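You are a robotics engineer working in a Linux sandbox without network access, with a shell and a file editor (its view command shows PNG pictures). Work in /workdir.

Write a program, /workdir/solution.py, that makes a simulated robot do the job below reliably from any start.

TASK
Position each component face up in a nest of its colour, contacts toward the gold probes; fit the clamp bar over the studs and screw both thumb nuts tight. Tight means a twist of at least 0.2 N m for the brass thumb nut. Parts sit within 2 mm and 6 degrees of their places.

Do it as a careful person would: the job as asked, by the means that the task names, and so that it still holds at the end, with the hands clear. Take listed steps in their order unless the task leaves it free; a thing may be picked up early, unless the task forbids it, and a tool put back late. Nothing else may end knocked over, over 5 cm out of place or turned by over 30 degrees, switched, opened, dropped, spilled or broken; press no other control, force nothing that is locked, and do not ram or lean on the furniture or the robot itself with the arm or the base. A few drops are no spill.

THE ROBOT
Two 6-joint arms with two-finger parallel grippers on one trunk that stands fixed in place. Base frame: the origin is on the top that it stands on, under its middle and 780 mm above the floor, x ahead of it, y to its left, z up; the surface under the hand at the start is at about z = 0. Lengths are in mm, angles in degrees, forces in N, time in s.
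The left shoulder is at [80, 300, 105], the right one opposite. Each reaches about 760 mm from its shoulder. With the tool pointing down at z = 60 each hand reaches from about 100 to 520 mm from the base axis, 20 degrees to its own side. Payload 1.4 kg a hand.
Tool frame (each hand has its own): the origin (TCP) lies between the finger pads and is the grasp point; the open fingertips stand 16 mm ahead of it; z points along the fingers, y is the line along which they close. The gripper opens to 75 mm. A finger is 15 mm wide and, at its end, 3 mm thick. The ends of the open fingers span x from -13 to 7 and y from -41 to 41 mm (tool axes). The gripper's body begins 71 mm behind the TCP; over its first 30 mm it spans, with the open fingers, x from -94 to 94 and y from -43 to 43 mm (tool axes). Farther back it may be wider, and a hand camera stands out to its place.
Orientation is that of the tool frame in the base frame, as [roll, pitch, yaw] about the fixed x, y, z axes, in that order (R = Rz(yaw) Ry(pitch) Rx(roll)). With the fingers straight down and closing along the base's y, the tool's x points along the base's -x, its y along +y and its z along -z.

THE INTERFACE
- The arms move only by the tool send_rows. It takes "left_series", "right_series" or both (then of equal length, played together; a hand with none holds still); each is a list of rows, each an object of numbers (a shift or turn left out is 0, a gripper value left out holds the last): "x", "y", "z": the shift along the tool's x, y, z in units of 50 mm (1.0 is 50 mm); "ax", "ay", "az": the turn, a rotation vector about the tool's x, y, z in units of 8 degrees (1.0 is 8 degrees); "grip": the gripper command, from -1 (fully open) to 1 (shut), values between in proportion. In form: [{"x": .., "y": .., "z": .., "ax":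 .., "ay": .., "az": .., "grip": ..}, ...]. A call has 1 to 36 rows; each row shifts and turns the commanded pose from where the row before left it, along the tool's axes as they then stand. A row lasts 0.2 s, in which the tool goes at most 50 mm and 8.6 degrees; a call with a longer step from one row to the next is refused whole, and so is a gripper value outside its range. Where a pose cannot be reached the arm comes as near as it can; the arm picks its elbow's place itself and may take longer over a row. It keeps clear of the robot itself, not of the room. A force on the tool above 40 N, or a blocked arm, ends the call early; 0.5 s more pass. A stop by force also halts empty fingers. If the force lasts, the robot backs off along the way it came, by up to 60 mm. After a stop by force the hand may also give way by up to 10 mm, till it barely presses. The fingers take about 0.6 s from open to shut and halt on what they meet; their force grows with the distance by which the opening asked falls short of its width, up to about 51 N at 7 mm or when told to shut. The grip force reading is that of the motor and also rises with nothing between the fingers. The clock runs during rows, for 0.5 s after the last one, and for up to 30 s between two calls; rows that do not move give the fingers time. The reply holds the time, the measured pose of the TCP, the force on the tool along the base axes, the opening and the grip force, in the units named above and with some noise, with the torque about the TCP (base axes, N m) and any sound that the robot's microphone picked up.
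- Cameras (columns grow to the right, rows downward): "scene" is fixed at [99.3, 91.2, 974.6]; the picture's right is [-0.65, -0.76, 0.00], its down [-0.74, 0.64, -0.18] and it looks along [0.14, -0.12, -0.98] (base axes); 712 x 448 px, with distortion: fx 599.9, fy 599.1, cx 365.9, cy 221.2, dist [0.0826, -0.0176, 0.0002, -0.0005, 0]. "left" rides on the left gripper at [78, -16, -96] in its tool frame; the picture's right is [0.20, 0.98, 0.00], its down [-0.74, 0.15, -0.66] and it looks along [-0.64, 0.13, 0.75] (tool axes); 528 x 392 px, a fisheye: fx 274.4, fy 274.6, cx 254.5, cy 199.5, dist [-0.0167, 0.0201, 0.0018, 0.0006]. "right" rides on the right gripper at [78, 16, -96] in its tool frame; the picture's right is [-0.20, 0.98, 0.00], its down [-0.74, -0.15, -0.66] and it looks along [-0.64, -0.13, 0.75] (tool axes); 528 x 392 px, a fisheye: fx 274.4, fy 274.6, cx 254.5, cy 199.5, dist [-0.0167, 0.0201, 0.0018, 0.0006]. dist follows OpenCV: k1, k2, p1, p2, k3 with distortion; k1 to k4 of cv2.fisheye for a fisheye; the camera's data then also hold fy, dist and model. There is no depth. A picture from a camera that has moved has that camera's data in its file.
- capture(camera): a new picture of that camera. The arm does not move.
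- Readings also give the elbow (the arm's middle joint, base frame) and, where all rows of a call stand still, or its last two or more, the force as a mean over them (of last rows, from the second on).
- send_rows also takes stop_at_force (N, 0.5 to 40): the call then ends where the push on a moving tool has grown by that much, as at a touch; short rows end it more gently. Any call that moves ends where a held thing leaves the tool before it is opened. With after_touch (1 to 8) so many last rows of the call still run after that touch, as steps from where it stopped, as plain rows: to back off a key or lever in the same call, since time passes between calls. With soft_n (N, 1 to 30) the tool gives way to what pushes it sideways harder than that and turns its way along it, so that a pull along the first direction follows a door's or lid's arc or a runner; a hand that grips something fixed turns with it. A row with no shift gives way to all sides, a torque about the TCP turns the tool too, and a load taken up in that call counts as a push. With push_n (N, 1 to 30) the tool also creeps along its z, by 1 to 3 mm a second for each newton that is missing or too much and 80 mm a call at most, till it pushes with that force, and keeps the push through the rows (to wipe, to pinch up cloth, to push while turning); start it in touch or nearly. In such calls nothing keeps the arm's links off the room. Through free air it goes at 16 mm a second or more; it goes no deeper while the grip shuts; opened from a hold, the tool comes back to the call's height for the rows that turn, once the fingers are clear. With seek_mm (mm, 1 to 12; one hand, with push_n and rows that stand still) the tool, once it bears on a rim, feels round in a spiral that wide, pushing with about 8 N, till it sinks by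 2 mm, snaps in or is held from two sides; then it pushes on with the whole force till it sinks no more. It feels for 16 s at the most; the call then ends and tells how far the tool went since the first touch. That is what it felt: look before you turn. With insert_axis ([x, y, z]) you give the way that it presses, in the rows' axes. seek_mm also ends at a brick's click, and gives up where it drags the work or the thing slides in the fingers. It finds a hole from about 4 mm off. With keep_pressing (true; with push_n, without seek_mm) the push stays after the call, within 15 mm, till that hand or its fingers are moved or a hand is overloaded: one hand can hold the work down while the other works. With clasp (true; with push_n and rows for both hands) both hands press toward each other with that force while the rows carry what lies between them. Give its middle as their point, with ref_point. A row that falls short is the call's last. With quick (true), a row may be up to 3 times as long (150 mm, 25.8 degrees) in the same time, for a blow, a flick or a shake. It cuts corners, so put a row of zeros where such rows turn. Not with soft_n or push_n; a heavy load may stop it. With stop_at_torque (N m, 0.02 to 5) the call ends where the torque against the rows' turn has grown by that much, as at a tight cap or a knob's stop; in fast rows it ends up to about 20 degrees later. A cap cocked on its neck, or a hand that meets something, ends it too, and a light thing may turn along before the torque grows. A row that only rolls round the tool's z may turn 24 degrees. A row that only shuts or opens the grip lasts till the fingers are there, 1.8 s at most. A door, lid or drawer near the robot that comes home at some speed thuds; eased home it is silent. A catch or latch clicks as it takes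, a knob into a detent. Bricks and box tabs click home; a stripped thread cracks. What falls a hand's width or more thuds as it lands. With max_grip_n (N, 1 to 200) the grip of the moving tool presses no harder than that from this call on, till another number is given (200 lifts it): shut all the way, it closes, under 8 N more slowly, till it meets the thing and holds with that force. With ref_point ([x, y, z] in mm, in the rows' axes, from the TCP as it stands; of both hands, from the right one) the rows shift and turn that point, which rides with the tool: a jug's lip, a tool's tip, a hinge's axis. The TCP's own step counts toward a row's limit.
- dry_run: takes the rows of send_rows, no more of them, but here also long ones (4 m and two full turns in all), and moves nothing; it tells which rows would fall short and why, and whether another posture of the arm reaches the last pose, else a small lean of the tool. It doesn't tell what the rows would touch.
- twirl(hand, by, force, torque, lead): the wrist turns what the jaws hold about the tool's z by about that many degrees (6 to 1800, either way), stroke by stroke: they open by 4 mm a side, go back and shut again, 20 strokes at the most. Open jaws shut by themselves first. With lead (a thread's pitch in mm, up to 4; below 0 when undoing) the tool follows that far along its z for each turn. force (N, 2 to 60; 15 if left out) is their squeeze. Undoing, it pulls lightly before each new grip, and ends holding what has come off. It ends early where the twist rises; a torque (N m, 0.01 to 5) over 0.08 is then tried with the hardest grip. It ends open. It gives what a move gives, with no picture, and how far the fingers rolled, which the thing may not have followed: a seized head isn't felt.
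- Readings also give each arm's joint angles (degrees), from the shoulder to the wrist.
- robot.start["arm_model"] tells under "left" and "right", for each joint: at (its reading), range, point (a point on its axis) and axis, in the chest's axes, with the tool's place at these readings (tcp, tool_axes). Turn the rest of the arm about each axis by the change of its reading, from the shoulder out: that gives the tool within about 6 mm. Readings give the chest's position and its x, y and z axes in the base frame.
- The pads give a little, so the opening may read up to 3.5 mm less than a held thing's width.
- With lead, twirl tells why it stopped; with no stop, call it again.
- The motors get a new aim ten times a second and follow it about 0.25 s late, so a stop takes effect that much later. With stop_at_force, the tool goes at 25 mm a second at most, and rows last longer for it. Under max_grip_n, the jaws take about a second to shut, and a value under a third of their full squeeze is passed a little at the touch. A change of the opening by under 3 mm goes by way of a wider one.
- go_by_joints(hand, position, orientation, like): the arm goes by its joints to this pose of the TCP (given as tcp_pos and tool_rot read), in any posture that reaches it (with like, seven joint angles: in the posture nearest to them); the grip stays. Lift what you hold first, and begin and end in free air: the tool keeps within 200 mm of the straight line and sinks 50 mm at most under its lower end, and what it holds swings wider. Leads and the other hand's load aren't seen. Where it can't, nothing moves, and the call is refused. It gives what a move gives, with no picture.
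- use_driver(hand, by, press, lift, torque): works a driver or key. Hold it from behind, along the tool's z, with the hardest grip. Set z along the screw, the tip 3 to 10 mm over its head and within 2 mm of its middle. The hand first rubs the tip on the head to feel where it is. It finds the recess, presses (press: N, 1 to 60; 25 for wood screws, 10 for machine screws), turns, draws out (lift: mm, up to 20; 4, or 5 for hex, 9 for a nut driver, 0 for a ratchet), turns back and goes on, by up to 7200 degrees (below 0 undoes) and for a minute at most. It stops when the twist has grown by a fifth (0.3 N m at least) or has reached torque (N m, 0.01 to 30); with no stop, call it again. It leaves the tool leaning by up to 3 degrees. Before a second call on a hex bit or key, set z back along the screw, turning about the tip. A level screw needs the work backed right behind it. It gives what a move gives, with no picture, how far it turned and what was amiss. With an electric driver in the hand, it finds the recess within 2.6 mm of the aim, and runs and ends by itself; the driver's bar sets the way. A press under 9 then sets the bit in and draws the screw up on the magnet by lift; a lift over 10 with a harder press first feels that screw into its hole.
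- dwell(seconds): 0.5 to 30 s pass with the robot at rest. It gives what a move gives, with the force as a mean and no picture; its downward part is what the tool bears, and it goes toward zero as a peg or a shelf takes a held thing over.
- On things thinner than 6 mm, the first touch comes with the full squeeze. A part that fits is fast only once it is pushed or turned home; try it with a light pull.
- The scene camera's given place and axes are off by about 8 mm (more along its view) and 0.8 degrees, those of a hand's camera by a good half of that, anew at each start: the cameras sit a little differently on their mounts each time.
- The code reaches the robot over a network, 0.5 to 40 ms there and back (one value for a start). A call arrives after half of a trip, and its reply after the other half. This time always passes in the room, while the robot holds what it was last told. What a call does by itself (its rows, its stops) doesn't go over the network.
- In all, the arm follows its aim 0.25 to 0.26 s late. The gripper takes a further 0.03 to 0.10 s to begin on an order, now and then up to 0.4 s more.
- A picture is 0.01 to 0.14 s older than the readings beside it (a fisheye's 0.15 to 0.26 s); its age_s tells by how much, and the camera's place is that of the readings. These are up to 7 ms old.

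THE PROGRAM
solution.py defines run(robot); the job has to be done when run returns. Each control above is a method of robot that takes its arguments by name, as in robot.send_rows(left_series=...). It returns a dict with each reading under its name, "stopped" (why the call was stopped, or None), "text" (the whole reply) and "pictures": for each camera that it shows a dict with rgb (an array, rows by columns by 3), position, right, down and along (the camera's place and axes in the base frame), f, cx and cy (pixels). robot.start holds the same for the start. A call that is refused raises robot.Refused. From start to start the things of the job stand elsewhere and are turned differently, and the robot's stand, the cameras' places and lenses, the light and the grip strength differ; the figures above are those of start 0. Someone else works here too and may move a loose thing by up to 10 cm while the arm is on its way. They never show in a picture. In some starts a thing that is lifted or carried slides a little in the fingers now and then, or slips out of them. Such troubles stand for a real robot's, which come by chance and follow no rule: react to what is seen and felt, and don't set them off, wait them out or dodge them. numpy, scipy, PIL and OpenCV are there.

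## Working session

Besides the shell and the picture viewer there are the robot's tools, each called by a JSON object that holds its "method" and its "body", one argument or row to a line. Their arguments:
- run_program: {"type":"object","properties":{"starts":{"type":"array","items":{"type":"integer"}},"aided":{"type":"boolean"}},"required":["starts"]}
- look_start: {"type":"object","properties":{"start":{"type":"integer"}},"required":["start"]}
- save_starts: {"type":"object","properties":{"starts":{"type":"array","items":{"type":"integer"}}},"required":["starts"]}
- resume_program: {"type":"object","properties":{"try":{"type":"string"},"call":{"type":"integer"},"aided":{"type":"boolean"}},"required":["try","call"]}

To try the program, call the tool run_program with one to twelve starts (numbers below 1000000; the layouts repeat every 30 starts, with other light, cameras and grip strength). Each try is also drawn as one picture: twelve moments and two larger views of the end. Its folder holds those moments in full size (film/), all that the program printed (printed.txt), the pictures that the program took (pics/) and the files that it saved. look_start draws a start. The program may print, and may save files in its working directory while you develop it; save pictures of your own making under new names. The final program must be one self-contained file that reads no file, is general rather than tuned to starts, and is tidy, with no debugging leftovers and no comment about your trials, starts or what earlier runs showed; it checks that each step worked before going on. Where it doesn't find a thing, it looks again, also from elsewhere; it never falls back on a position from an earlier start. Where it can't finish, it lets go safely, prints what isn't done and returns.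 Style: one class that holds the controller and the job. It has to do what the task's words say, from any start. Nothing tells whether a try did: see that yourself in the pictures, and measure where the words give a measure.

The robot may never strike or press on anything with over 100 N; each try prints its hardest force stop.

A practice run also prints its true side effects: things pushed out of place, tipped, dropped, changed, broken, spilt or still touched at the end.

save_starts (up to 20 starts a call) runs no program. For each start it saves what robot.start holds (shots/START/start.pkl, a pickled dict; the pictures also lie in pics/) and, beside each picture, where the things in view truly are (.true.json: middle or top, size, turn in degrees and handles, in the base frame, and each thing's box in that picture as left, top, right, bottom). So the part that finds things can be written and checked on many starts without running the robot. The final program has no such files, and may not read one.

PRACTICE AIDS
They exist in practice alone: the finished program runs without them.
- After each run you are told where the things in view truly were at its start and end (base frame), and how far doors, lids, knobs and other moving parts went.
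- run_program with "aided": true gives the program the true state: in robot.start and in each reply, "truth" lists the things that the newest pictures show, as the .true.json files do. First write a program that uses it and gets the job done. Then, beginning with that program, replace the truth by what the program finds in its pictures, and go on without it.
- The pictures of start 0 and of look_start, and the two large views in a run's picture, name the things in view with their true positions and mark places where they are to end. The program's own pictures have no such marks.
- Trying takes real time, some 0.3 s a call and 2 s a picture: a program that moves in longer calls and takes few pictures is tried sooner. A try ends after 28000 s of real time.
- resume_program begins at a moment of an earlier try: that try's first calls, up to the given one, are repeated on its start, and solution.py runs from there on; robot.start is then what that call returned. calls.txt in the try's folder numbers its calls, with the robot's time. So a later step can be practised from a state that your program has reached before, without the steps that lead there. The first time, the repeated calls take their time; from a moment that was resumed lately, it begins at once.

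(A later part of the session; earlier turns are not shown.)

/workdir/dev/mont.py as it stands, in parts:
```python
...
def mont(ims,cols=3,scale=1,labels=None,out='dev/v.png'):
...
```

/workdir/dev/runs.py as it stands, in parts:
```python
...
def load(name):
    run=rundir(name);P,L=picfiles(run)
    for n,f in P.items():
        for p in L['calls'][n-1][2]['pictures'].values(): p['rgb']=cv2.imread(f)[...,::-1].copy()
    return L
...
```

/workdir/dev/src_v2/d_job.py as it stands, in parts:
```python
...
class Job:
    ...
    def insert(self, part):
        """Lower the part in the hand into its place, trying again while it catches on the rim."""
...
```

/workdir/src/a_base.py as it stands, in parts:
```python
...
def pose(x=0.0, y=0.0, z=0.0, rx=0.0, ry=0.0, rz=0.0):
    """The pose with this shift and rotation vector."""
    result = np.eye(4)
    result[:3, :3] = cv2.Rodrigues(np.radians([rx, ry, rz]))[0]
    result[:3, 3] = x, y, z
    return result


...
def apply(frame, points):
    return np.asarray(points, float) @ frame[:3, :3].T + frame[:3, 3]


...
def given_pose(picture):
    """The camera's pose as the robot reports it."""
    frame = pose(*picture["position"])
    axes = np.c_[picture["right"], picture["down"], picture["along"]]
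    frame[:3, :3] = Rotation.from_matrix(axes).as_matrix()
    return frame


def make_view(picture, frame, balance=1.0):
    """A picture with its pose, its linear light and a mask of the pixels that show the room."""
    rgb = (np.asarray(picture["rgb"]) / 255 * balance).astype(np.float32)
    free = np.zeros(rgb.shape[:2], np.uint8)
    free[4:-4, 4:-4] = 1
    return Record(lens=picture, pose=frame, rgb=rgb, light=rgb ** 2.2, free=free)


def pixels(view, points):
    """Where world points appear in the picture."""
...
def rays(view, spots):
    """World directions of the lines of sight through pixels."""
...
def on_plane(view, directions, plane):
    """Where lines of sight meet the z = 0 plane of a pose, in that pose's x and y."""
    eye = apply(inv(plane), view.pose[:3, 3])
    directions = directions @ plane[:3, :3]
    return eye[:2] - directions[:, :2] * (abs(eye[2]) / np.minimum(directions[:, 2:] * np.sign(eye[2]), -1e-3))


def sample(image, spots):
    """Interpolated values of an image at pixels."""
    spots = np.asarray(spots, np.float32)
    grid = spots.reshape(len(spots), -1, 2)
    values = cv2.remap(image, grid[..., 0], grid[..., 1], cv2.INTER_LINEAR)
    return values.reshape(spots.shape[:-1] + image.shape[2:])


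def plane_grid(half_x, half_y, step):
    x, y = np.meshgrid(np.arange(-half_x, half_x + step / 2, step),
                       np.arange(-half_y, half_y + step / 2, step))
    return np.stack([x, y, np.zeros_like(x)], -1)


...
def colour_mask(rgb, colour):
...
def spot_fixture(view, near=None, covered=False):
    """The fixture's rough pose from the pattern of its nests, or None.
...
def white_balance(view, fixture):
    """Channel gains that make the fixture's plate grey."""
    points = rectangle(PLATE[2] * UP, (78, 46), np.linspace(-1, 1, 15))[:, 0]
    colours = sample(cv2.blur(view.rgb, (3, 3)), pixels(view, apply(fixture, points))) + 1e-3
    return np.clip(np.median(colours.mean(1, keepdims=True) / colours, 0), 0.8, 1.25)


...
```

```bash
cd /workdir; cat dev/harness.py dev/full.py dev/lib.py dev/runs.py dev/ed.py dev/build.py dev/lg; cat dev/tn.py; ls dev runs
```

```text
import lib, pickle, traceback, time, copy
from lib import *
class Recorder:
    def __init__(s,robot):
        s.robot=robot;s.start=robot.start;s.Refused=robot.Refused;s.calls=[];s.truth={};s.npic=0;s.n=0
    def __getattr__(s,name):
        def f(**kw):
            try: r=getattr(s.robot,name)(**kw)
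            except s.robot.Refused as e:
                s.n+=1;s.calls.append((name,kw,('refused',str(e))));lib.log('REFUSED',name,e);raise
            s.n+=1
            q=dict(r);q['pictures']={k:{a:b for a,b in p.items() if a!='rgb'} for k,p in r.get('pictures',{}).items()}
            s.calls.append((name,kw,q))
            if 'time' in r: s.time=r['time']
            if r.get('truth'): s.truth=r['truth']
            return r
        return f
def harness(robot,main):
    out=open('out.txt','w');rec=Recorder(robot);rec.time=0;t0=time.time()
    def log(*a,**k): print('[%d %.0f]'%(rec.n,rec.time),*a,file=out,flush=True,**k)
    lib.log=log;lib.mark=checkpoint
    try: main(rec)
    except Exception: traceback.print_exc(file=out);traceback.print_exc()
    log('real',round(time.time()-t0),'cpu',round(time.process_time()))
    pickle.dump(dict(start=robot.start,calls=rec.calls),open('log.pkl','wb'))
def checkpoint(job,name):
    d={k:v for k,v in vars(job).items() if k!='robot' and (k!='scene' or name=='cal')};pickle.dump(d,open(f'cp_{name}.pkl','wb'));lib.log('CHECKPOINT',name)
def restore(robot,path):
    job=Job.__new__(Job);vars(job).update(pickle.load(open(path,'rb')));job.robot=robot;return job
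import sys
sys.path.insert(0,'/workdir/dev')
from harness import *
def run(robot): harness(robot,lib.run)
import glob as _g, pickle, json, time, sys, os
for _f in sorted(_g.glob('/workdir/src/[a-z]_*.py')):
    exec(compile(open(_f).read(), _f, 'exec'))
np.set_printoptions(precision=2,suppress=True,linewidth=200)
import glob,pickle,cv2,os
def rundir(name):
    name=str(name)
    return '/workdir/runs/'+name if 'start' in name else (sorted(glob.glob('/workdir/runs/*_start'+name[1:]))[-1] if name[0]=='s' else glob.glob('/workdir/runs/'+name+'*')[0])
def picfiles(run):
    fs=sorted([f for f in glob.glob(run+'/pics/*.png') if not os.path.basename(f).startswith('000_')],key=lambda f:int(os.path.basename(f).split('_')[0]))
    L=pickle.load(open(run+'/log.pkl','rb'))
    ns=[i+1 for i,c in enumerate(L['calls']) if c[0]=='capture']
    return dict(zip(ns,fs[len(fs)-len(ns):])),L
def load(name):
    run=rundir(name);P,L=picfiles(run)
    for n,f in P.items():
        for p in L['calls'][n-1][2]['pictures'].values(): p['rgb']=cv2.imread(f)[...,::-1].copy()
    return L
def views(name,cp='cal'):
    """call number -> (view unmasked, tool, opening), with the checkpoint's calibration"""
    import lib
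    from harness import restore
    lib.log=lambda *a,**k:None
    L=load(name);j=restore(None,rundir(name)+f'/cp_{cp}.pkl');out={};r=L['start']
    for i,(m,kw,rep) in enumerate(L['calls']):
        if isinstance(rep,dict) and 'left_tcp_pos' in rep: r=rep
        if m=='capture' and kw['camera']!='scene':
            j.arm=[a for a in j.arms if a.hand==kw['camera']][0];j.reading=r;t=j.tool()
            v=lib.make_view(rep['pictures'][kw['camera']],t@j.arm.mount,j.arm.balance);w=j.read('gripper_width')
            out[i+1]=lib.Record(raw=v,view=lib.masked(v,[lib.apply(t,s) for s in lib.finger_solids(w)],2),tool=t,width=w,reading=r,arm=j.arm)
    return j,out
def sub(path,old,new):
    s=open('/workdir/src/'+path).read();assert s.count(old)==1,(s.count(old),old[:80]);open('/workdir/src/'+path,'w').write(s.replace(old,new))
def swap(path,start,end,new):
    "replace from the text start up to (not including) the text end"
    s=open('/workdir/src/'+path).read();assert s.count(start)==1,(s.count(start),start)
    a=s.index(start);b=s.index(end,a) if end else len(s);open('/workdir/src/'+path,'w').write(s[:a]+new+s[b:])
A,B,C,D='a_base.py','b_parts.py','c_arm.py','d_job.py'
import glob,sys
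s=''.join(l for f in sorted(glob.glob('/workdir/src/[a-z]_*.py')) for l in open(f) if not l.rstrip().endswith('# dev'))
compile(s,'solution.py','exec');open(sys.argv[1] if len(sys.argv)>1 else '/workdir/solution.py','w').write(s)
print(len(s.split('\n')),'lines; longest',max(map(len,s.split('\n'))))
#!/bin/sh
# lg RUN lo hi [exclude]
awk -F'[][ ]' -v a=$2 -v b=$3 '$2>=a && $2<=b' /workdir/runs/$1/out.txt | grep -v "${4:-zzzz}" | cut -c1-${W:-150}
import sys;sys.path.insert(0,'/workdir/dev')
from lib import *
import runs
from mont import mont
def overlay(v,f,size=70,sc=3,raw=None):
    c=pixels(v,apply(f,[0,0,10])).round();im=cv2.getRectSubPix((v.rgb[...,::-1].clip(0,1)*255).astype(np.uint8) if raw is None else raw,(size+1,size+1),tuple(map(float,c)))
    im=cv2.resize(im,None,fx=sc,fy=sc,interpolation=cv2.INTER_CUBIC)
    for p in pixels(v,apply(f,np.concatenate([circle(n)*r+z*UP for n,r,z in((32,13,17),(32,13,6),(12,7.5,0),(12,3.2,17))]))): cv2.circle(im,tuple((((p-c+size/2)+.5)*sc-.5).round().astype(int).tolist()),1,(255,0,255),-1)
    return im
if __name__=='__main__':
  ims=[];lab=[]
  for r in('013_start2','013_start6'):
    j,V=runs.views(r)
    for n,e in V.items():
        if n<24: continue
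        v=e.view;t0=time.time()
        g=min(guess_nuts(v),key=lambda g:norm(g[:2,3]-e.tool[:2,3]))
        st=[g]+[g@pose(z=9,rz=y)@pose(ry=47)@pose(z=-11) for y in range(0,360,45)]
        fs=[lying_nut(v,g)]
        f,q=max(fs,key=lambda p:p[1])
        print(n,np.array([p[1] for p in fs]),apply(f,[0,0,8.5]),round(tilt_of(f)),round(np.degrees(np.arctan2(f[1,2],f[0,2]))),round(time.time()-t0,2))
        ims.append(overlay(v,f,sc=2.4));lab.append('%d %.2f'%(n,q))
  mont(ims,9,1,lab,'/workdir/dev/v.png')
dev:
__pycache__
ba.py
build.py
built.py
crop.py
dry.py
e.py
ed.py
exp_nut.py
fing.py
fixfit.py
fr.py
fr2.py
full.py
harness.py
kcal.py
kin.py
lg
lib.py
m0.png
m1.png
m1.py
m2.png
m3.png
mont.py
pf.py
rig.py
runs.py
src_v1
src_v2
t1.py
t2.py
t3.py
t4.py
t5.py
t6.py
t7.py
t8.py
tf.py
tn.py
tn2.py
tn3.py
tn4.py
v.png
v1.png
v1.py
v2.png
views.pkl
views2.pkl
vis.py

runs:
002_start15
003_start5
004_start16
004_start2
004_start5
005_start5
006_start5
007_start5
008_start5
009_start5
010_start0
011_start0
012_start0
013_start2
013_start6
014_start0
015_start0
016_start0
017_start0
018_start3
018_start4
018_start6
019_start6
020_start6
021_start6
```

```bash
cd /workdir; cat solution.py | head -120; ls shots/3 shots/3/pics; cat shots/3/pics/*scene*.true.json | head -c 3500
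```

```text
import sys
sys.path.insert(0,'/workdir/dev')
from harness import *
def main(robot):
    log=lib.log
    j=restore(robot,'/workdir/runs/018_start6/cp_s78.pkl');j.reading=robot.start
    part=j.fitted.pop();j.held=part;arm=j.arm
    arm.command=read_pose(j.reading,arm.hand);arm.in_step=False
    j.rise()
    fx=[j.fixture]
    def goal(z,x=0,y=0): return fx[0]@part.place@pose(x,y,z)@inv(part.in_hand)
    def at(): return unpose(inv(fx[0]@part.place)@j.tool()@part.in_hand)[:3]
    j.move(goal(13));j.nudge(goal(8));fx[0]=j.watch();j.nudge(goal(6));fx[0]=j.watch()
    for name in ('twist','tap','both'):
        for x,y in ((-2.5,0),(-1.3,0),(2,0),(3,0),(0.4,2.3),(-1.5,-1.5),(2.5,1.5),(0.4,0)):
            j.move(goal(13,x,y));j.nudge(goal(8,x,y));j.nudge(goal(5,x,y))
            j.nudge(goal(-2.2,x,y),stride=4);out=[at()];f=j.read('ft_force')[2]
            centre=arm.command@part.in_hand
            for side in (-1,1):
                way=[]
                for k in range(6):
                    rz=4*(-1)**k*(name!='tap');up=5*(k%2==0)*(name!='twist')
                    way+=[centre@pose(side*(2+k*.5),0,up,rz=rz)@inv(part.in_hand)]*2
                j.play(way+[centre@inv(part.in_hand)]);out.append(at())
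            log('T',name,x,y,*out,f)
            j.watch()
def run(robot): harness(robot,main)
shots/3:
pics
start.pkl

shots/3/pics:
000_left.json
000_left.png
000_left.true.json
000_right.json
000_right.png
000_right.true.json
000_scene.json
000_scene.png
000_scene.true.json
{"time_s": 0.0, "things": [{"name": "test fixture", "centre": [220.0, 100.0, 28.0], "size": [184.0, 104.0, 57.0], "yaw": 0.0, "tilt": 0, "foot_top_z": [0.0, 57.0], "box": [294, 179, 401, 298]}, {"name": "red component", "centre": [162.0, 288.0, 7.0], "size": [24.0, 26.0, 6.0], "yaw": -66.0, "tilt": 0, "foot_top_z": [4.0, 11.0], "box": [232, 202, 249, 218]}, {"name": "blue component", "centre": [197.0, 468.0, 3.0], "size": [24.0, 26.0, 6.0], "yaw": -108.0, "tilt": 0, "foot_top_z": [0.0, 7.0], "box": [159, 140, 168, 153]}, {"name": "yellow component", "centre": [200.0, 359.0, 7.0], "size": [24.0, 26.0, 6.0], "yaw": -122.0, "tilt": 0, "foot_top_z": [4.0, 11.0], "box": [217, 163, 230, 181]}, {"name": "blue component", "centre": [240.0, 273.0, 7.0], "size": [24.0, 26.0, 6.0], "yaw": 49.0, "tilt": 0, "foot_top_z": [4.0, 11.0], "box": [264, 171, 281, 187]}, {"name": "yellow component", "centre": [288.0, 263.0, 7.0], "size": [24.0, 26.0, 6.0], "yaw": 106.0, "tilt": 0, "foot_top_z": [4.0, 11.0], "box": [284, 151, 301, 168]}, {"name": "red component", "centre": [245.0, 316.0, 7.0], "size": [24.0, 26.0, 6.0], "yaw": -84.0, "tilt": 0, "foot_top_z": [4.0, 11.0], "box": [245, 155, 263, 173]}, {"name": "clamp bar", "centre": [340.0, 348.0, 9.0], "size": [176.0, 40.0, 10.0], "yaw": -90.0, "tilt": 0, "foot_top_z": [4.0, 14.0], "box": [236, 82, 316, 147]}, {"name": "brass thumb nut", "centre": [216.0, 189.0, 9.0], "size": [26.0, 26.0, 17.0], "yaw": -174.0, "tilt": 0, "foot_top_z": [0.0, 17.0], "box": [297, 206, 312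, 221]}, {"name": "brass thumb nut", "centre": [348.0, 209.0, 9.0], "size": [26.0, 26.0, 17.0], "yaw": -35.0, "tilt": 0, "foot_top_z": [0.0, 17.0], "box": [328, 140, 343, 156]}, {"name": "air hose", "centre": [389.0, -333.0, 82.0], "corners": [[462.0, -135.0, 111.0], [462.0, -135.0, 111.0], [310.0, -525.0, 26.0], [310.0, -525.0, 26.0]], "top_z": 115.0, "box": [551, 174, 717, 396]}, {"name": "finished component", "centre": [394.0, -306.0, 27.0], "size": [24.0, 26.0, 6.0], "yaw": -91.0, "tilt": 0, "foot_top_z": [24.0, 30.0], "box": [599, 265, 620, 286]}, {"name": "finished component", "centre": [351.0, -307.0, 27.0], "size": [24.0, 26.0, 6.0], "yaw": -90.0, "tilt": 0, "foot_top_z": [24.0, 30.0], "box": [587, 287, 608, 308]}, {"name": "finished component", "centre": [351.0, -274.0, 27.0], "size": [24.0, 26.0, 6.0], "yaw": -91.0, "tilt": 0, "foot_top_z": [24.0, 30.0], "box": [569, 276, 591, 297]}, {"name": "finished component", "centre": [394.0, -240.0, 27.0], "size": [24.0, 26.0, 6.0], "yaw": -88.0, "tilt": 0, "foot_top_z": [24.0, 30.0], "box": [563, 245, 584, 265]}, {"name": "raw component", "centre": [418.0, 237.0, 7.0], "size": [24.0, 26.0, 6.0], "yaw": -83.0, "tilt": 0, "foot_top_z": [4.0, 11.0], "box": [334, 103, 352, 120]}]}
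```

```bash
cd /workdir; cat dev/mont.py; python3 -c "
import cv2,numpy as np
ims=[cv2.imread(f'shots/{s}/pics/000_scene.png') for s in (3,4,6,0)]
cv2.imwrite('dev/v.png',np.vstack([np.hstack(ims[:2]),np.hstack(ims[2:])]))"
```

```text
import sys,cv2,numpy as np
def mont(ims,cols=3,scale=1,labels=None,out='dev/v.png'):
    ims=[cv2.resize(i,None,fx=scale,fy=scale,interpolation=cv2.INTER_CUBIC if scale>1 else cv2.INTER_AREA) for i in ims]
    h=max(i.shape[0] for i in ims);w=max(i.shape[1] for i in ims)
    ims=[cv2.copyMakeBorder(i,0,h-i.shape[0],0,w-i.shape[1],cv2.BORDER_CONSTANT) for i in ims]
    if labels:
        for i,l in zip(ims,labels): cv2.putText(i,str(l),(4,16),0,0.55,(0,255,255),1,cv2.LINE_AA)
    while len(ims)%cols: ims.append(ims[0]*0)
    cv2.imwrite(out,np.vstack([np.hstack(ims[i:i+cols]) for i in range(0,len(ims),cols)]))
```

View /workdir/dev/v.png

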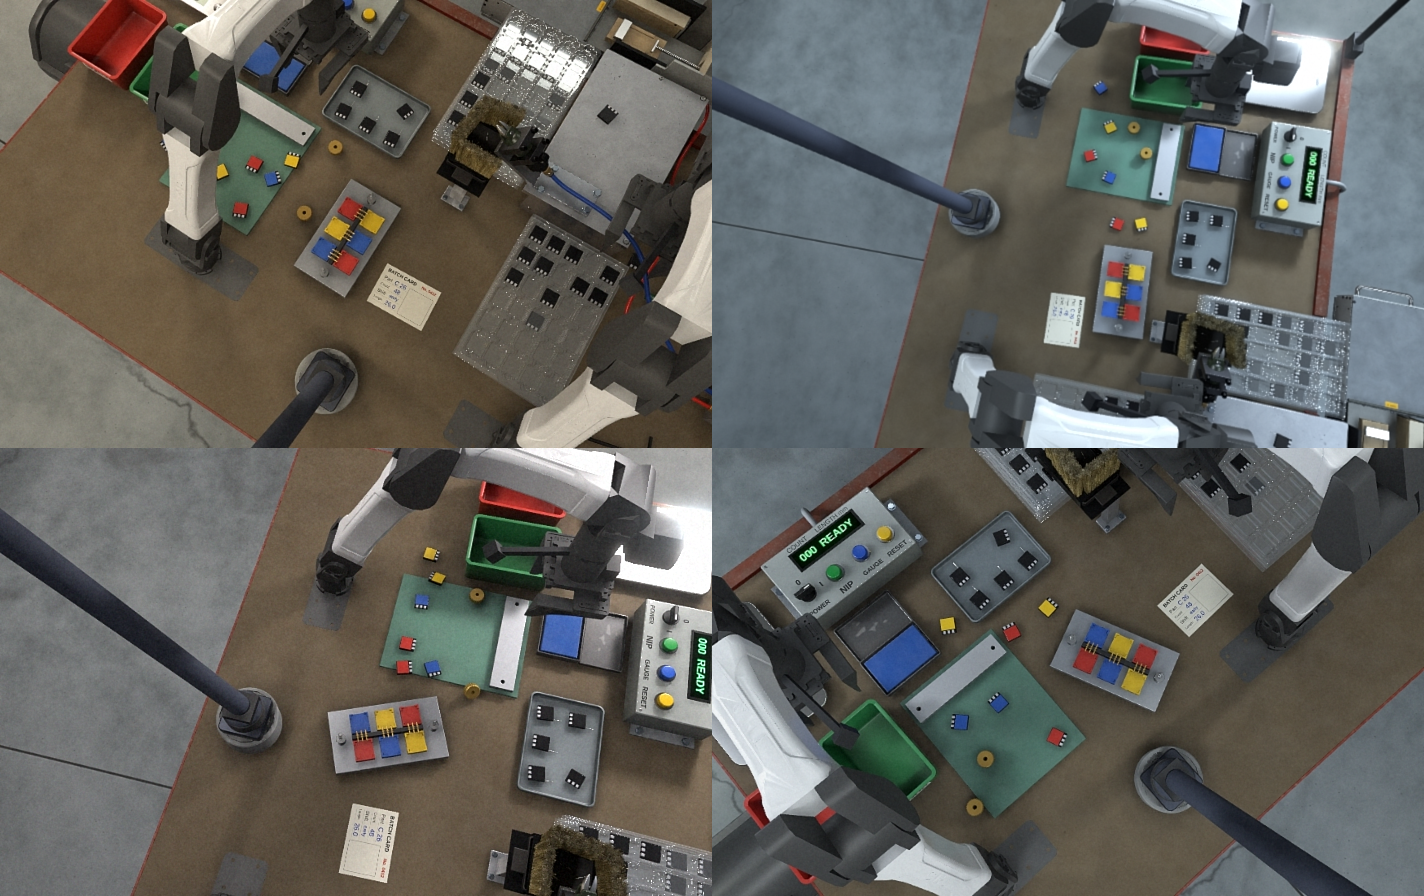

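```bash
cd /workdir; cat > dev/t9.py <<'E'
import sys;sys.path.insert(0,'/workdir/dev')
from lib import *
from mont import mont
ims=[]
for s in range(20):
    st=pickle.load(open(f'/workdir/shots/{s}/start.pkl','rb'));p=st['pictures']['scene']
    T=json.load(open(f'/workdir/shots/{s}/pics/000_scene.true.json'))['things']
    v=make_view(p,given_pose(p));fx=spot_fixture(v)
    if fx is not None: v=make_view(p,v.pose,white_balance(v,fx))
    m=colour_mask(v.rgb,'brass');m=cv2.morphologyEx(m,cv2.MORPH_CLOSE,np.ones((7,7)))
    im=p['rgb'][...,::-1].copy()
    f=[t for t in T if t['name']=='test fixture'][0];F=pose(*f['centre'][:2],rz=f['yaw'])
    out=[]
    for c in cv2.findContours(m,cv2.RETR_EXTERNAL,cv2.CHAIN_APPROX_NONE)[0]:
        h=cv2.convexHull(c)
        if cv2.contourArea(h)>1500:
            cv2.polylines(im,[h],True,(255,0,255),2)
            xy=on_plane(v,rays(v,c[:,0]),pose(z=120))
            out.append((int(cv2.contourArea(h)),[int(norm(xy-apply(F,[x,y,0])[:2],axis=1).min()) for x,y in((-76,0),(76,0),(0,23),(0,-23))]))
    hue,sat,val=cv2.split(cv2.cvtColor(cv2.GaussianBlur(v.rgb,(0,0),.7),cv2.COLOR_RGB2HSV))
    g=((abs(hue-135)<25)&(sat>0.48)).astype(np.uint8);g=cv2.morphologyEx(g,cv2.MORPH_OPEN,np.ones((3,3)))
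    im[g>0]=(255,255,0)
    print(s,f['centre'],f['yaw'],out);ims.append(im)
mont(ims,5,0.5,range(20),'/workdir/dev/v.png')
E
python3 dev/t9.py
```

```text
0 [195.0, -64.0, 28.0] -155.0 []
1 [227.0, -63.0, 29.0] -141.0 []
2 [235.0, 120.0, 28.0] -27.0 []
3 [220.0, 100.0, 28.0] 0.0 []
4 [345.0, -103.0, 28.0] 92.0 []
5 [278.0, 140.0, 28.0] 96.0 []
6 [223.0, 34.0, 28.0] 23.0 []
7 [228.0, -89.0, 28.0] 126.0 []
8 [183.0, -65.0, 28.0] 146.0 []
9 [228.0, -68.0, 28.0] -91.0 []
10 [171.0, 144.0, 29.0] -82.0 []
11 [245.0, -26.0, 28.0] -76.0 []
12 [291.0, 98.0, 28.0] 156.0 []
13 [224.0, 159.0, 28.0] 21.0 []
14 [284.0, 165.0, 28.0] -50.0 []
15 [285.0, -18.0, 28.0] -90.0 []
16 [226.0, 46.0, 28.0] 158.0 []
17 [262.0, -58.0, 29.0] 90.0 []
18 [310.0, 48.0, 28.0] -4.0 []
19 [226.0, 70.0, 28.0] 45.0 [(1639, [319, 263, 304, 261])]
```

View /workdir/dev/v.png

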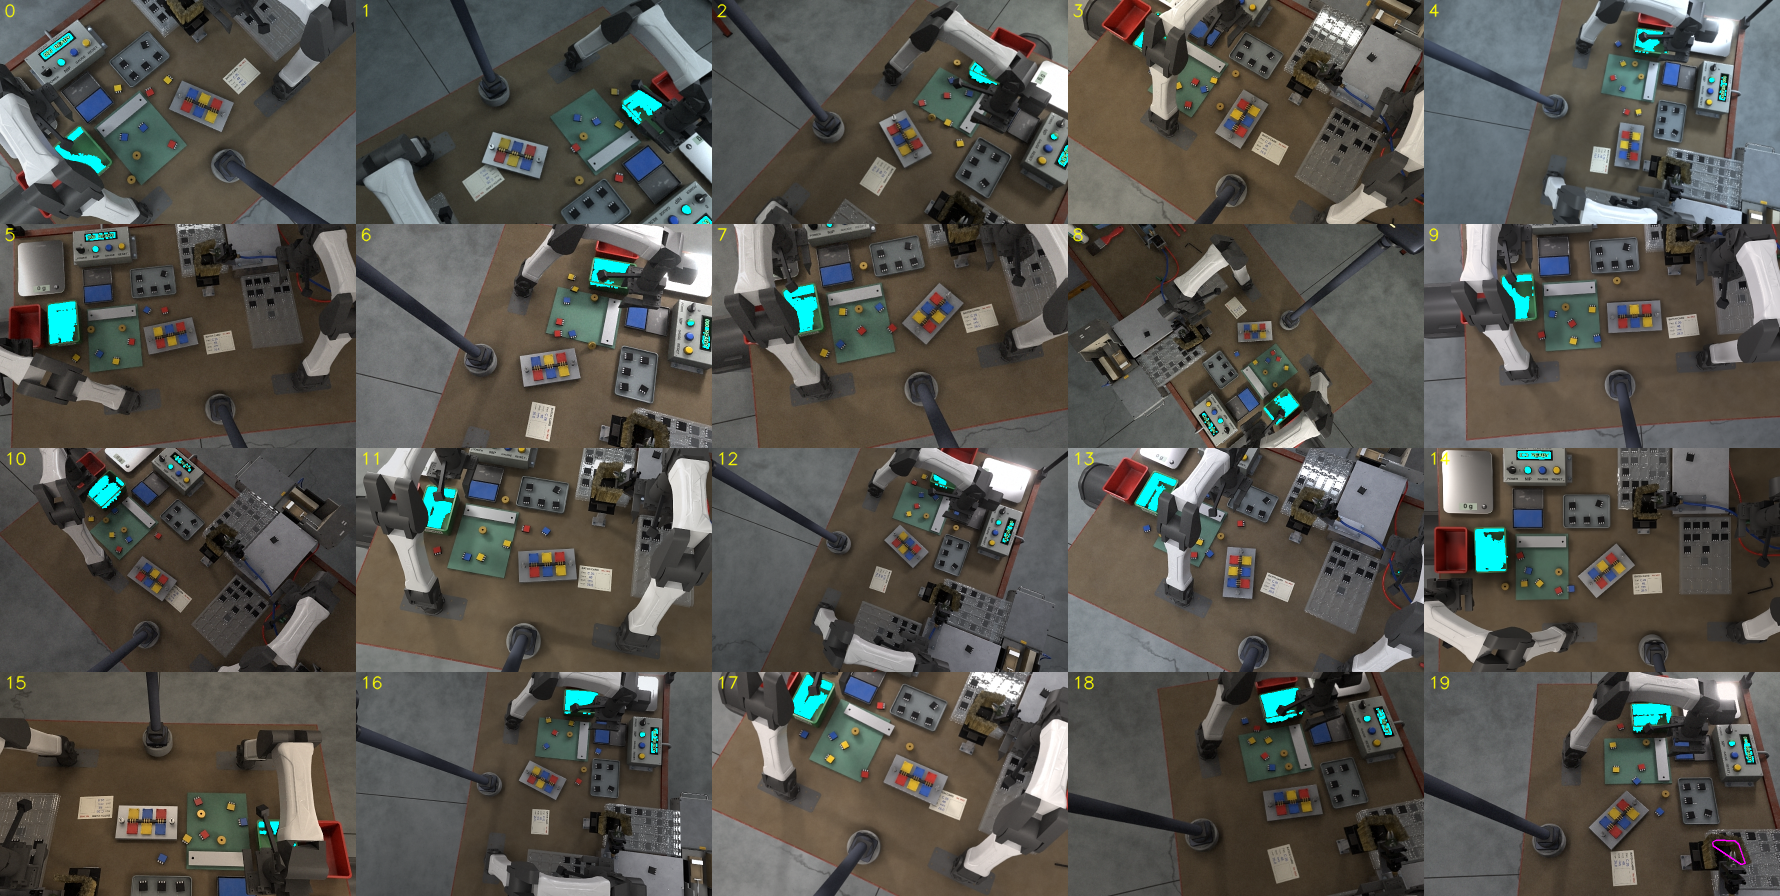

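```bash
cd /workdir; cat > dev/t9.py <<'E'
import sys;sys.path.insert(0,'/workdir/dev')
from lib import *
from mont import mont
ims=[]
for s in (0,1,5,7,10,13,14,16,18,9):
    st=pickle.load(open(f'/workdir/shots/{s}/start.pkl','rb'));p=st['pictures']['scene']
    T=json.load(open(f'/workdir/shots/{s}/pics/000_scene.true.json'))['things']
    v=make_view(p,given_pose(p));fx=spot_fixture(v)
    v=make_view(p,v.pose,white_balance(v,fx))
    b=[t for t in T if t['name']=='clamp bar'][0]['centre']
    c=pixels(v,np.array(b)+[-30,130,20]);
    hue,sat,val=cv2.split(cv2.cvtColor(cv2.GaussianBlur(v.rgb,(0,0),.7),cv2.COLOR_RGB2HSV))
    cr=lambda im:cv2.getRectSubPix(im,(150,150),tuple(map(float,c)))
    H=cv2.applyColorMap(((hue-80)*255/100).clip(0,255).astype(np.uint8),cv2.COLORMAP_JET)
    S=cv2.applyColorMap((sat*255).clip(0,255).astype(np.uint8),cv2.COLORMAP_JET)
    ims.append(np.vstack([cr(p['rgb'][...,::-1].copy()),cr(H),cr(S)]))
    m=pixels(v,plane_grid(40,50,5)+b+[-85,0,-5]);k=pixels(v,plane_grid(65,40,5)+b+[-30,162,40])
    print(s,[ (np.percentile(sample(a,q),[10,50,90])) for q in (m,k) for a in (hue,sat)],[(t['name'],t.get('centre'),t.get('size')) for t in T if 'bin' in t['name']])
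mont(ims,10,1.15,None,'/workdir/dev/v.png')
E
python3 dev/t9.py
```

```text
0 [array([144.81, 148.63, 208.61]), array([0.24, 0.26, 0.6 ]), array([ 46.78, 131.94, 135.67]), array([0.04, 0.42, 0.55])] [('good bin', [310.0, 310.0, 30.0], [100.0, 150.0, 60.0])]
1 [array([151.73, 153.97, 162.53]), array([0.25, 0.27, 0.32]), array([102.21, 138.13, 211.68]), array([0.03, 0.4 , 0.8 ])] []
5 [array([119.6 , 147.27, 149.9 ]), array([0.24, 0.26, 0.28]), array([129.95, 132.99, 135.45]), array([0.48, 0.61, 0.78])] []
7 [array([ 47.58, 146.21, 149.61]), array([0.23, 0.25, 0.54]), array([ 35.58, 130.46, 134.92]), array([0.05, 0.45, 0.68])] [('good bin', [310.0, 310.0, 30.0], [100.0, 150.0, 60.0])]
10 [array([114.46, 147.44, 151.19]), array([0.24, 0.26, 0.3 ]), array([122.16, 130.28, 134.32]), array([0.41, 0.59, 0.71])] []
13 [array([ 25.55,  42.25, 145.76]), array([0.05, 0.07, 0.24]), array([ 50.58, 132.48, 135.67]), array([0.06, 0.49, 0.65])] []
14 [array([146.93, 148.11, 149.46]), array([0.24, 0.25, 0.26]), array([129.1 , 132.19, 134.88]), array([0.42, 0.59, 0.77])] []
16 [array([ 64.06, 149.97, 151.72]), array([0.24, 0.25, 0.3 ]), array([130.58, 134.81, 137.17]), array([0.03, 0.58, 0.73])] []
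18 [array([ 45.3 , 146.96, 150.45]), array([0.23, 0.26, 0.59]), array([ 81.51, 131.09, 134.78]), array([0.1 , 0.59, 0.82])] []
9 [array([ 41.09, 146.65, 147.74]), array([0.23, 0.25, 0.56]), array([ 99.71, 131.67, 133.19]), array([0.3 , 0.46, 0.54])] [('good bin', [310.0, 310.0, 30.0], [100.0, 150.0, 60.0])]
```

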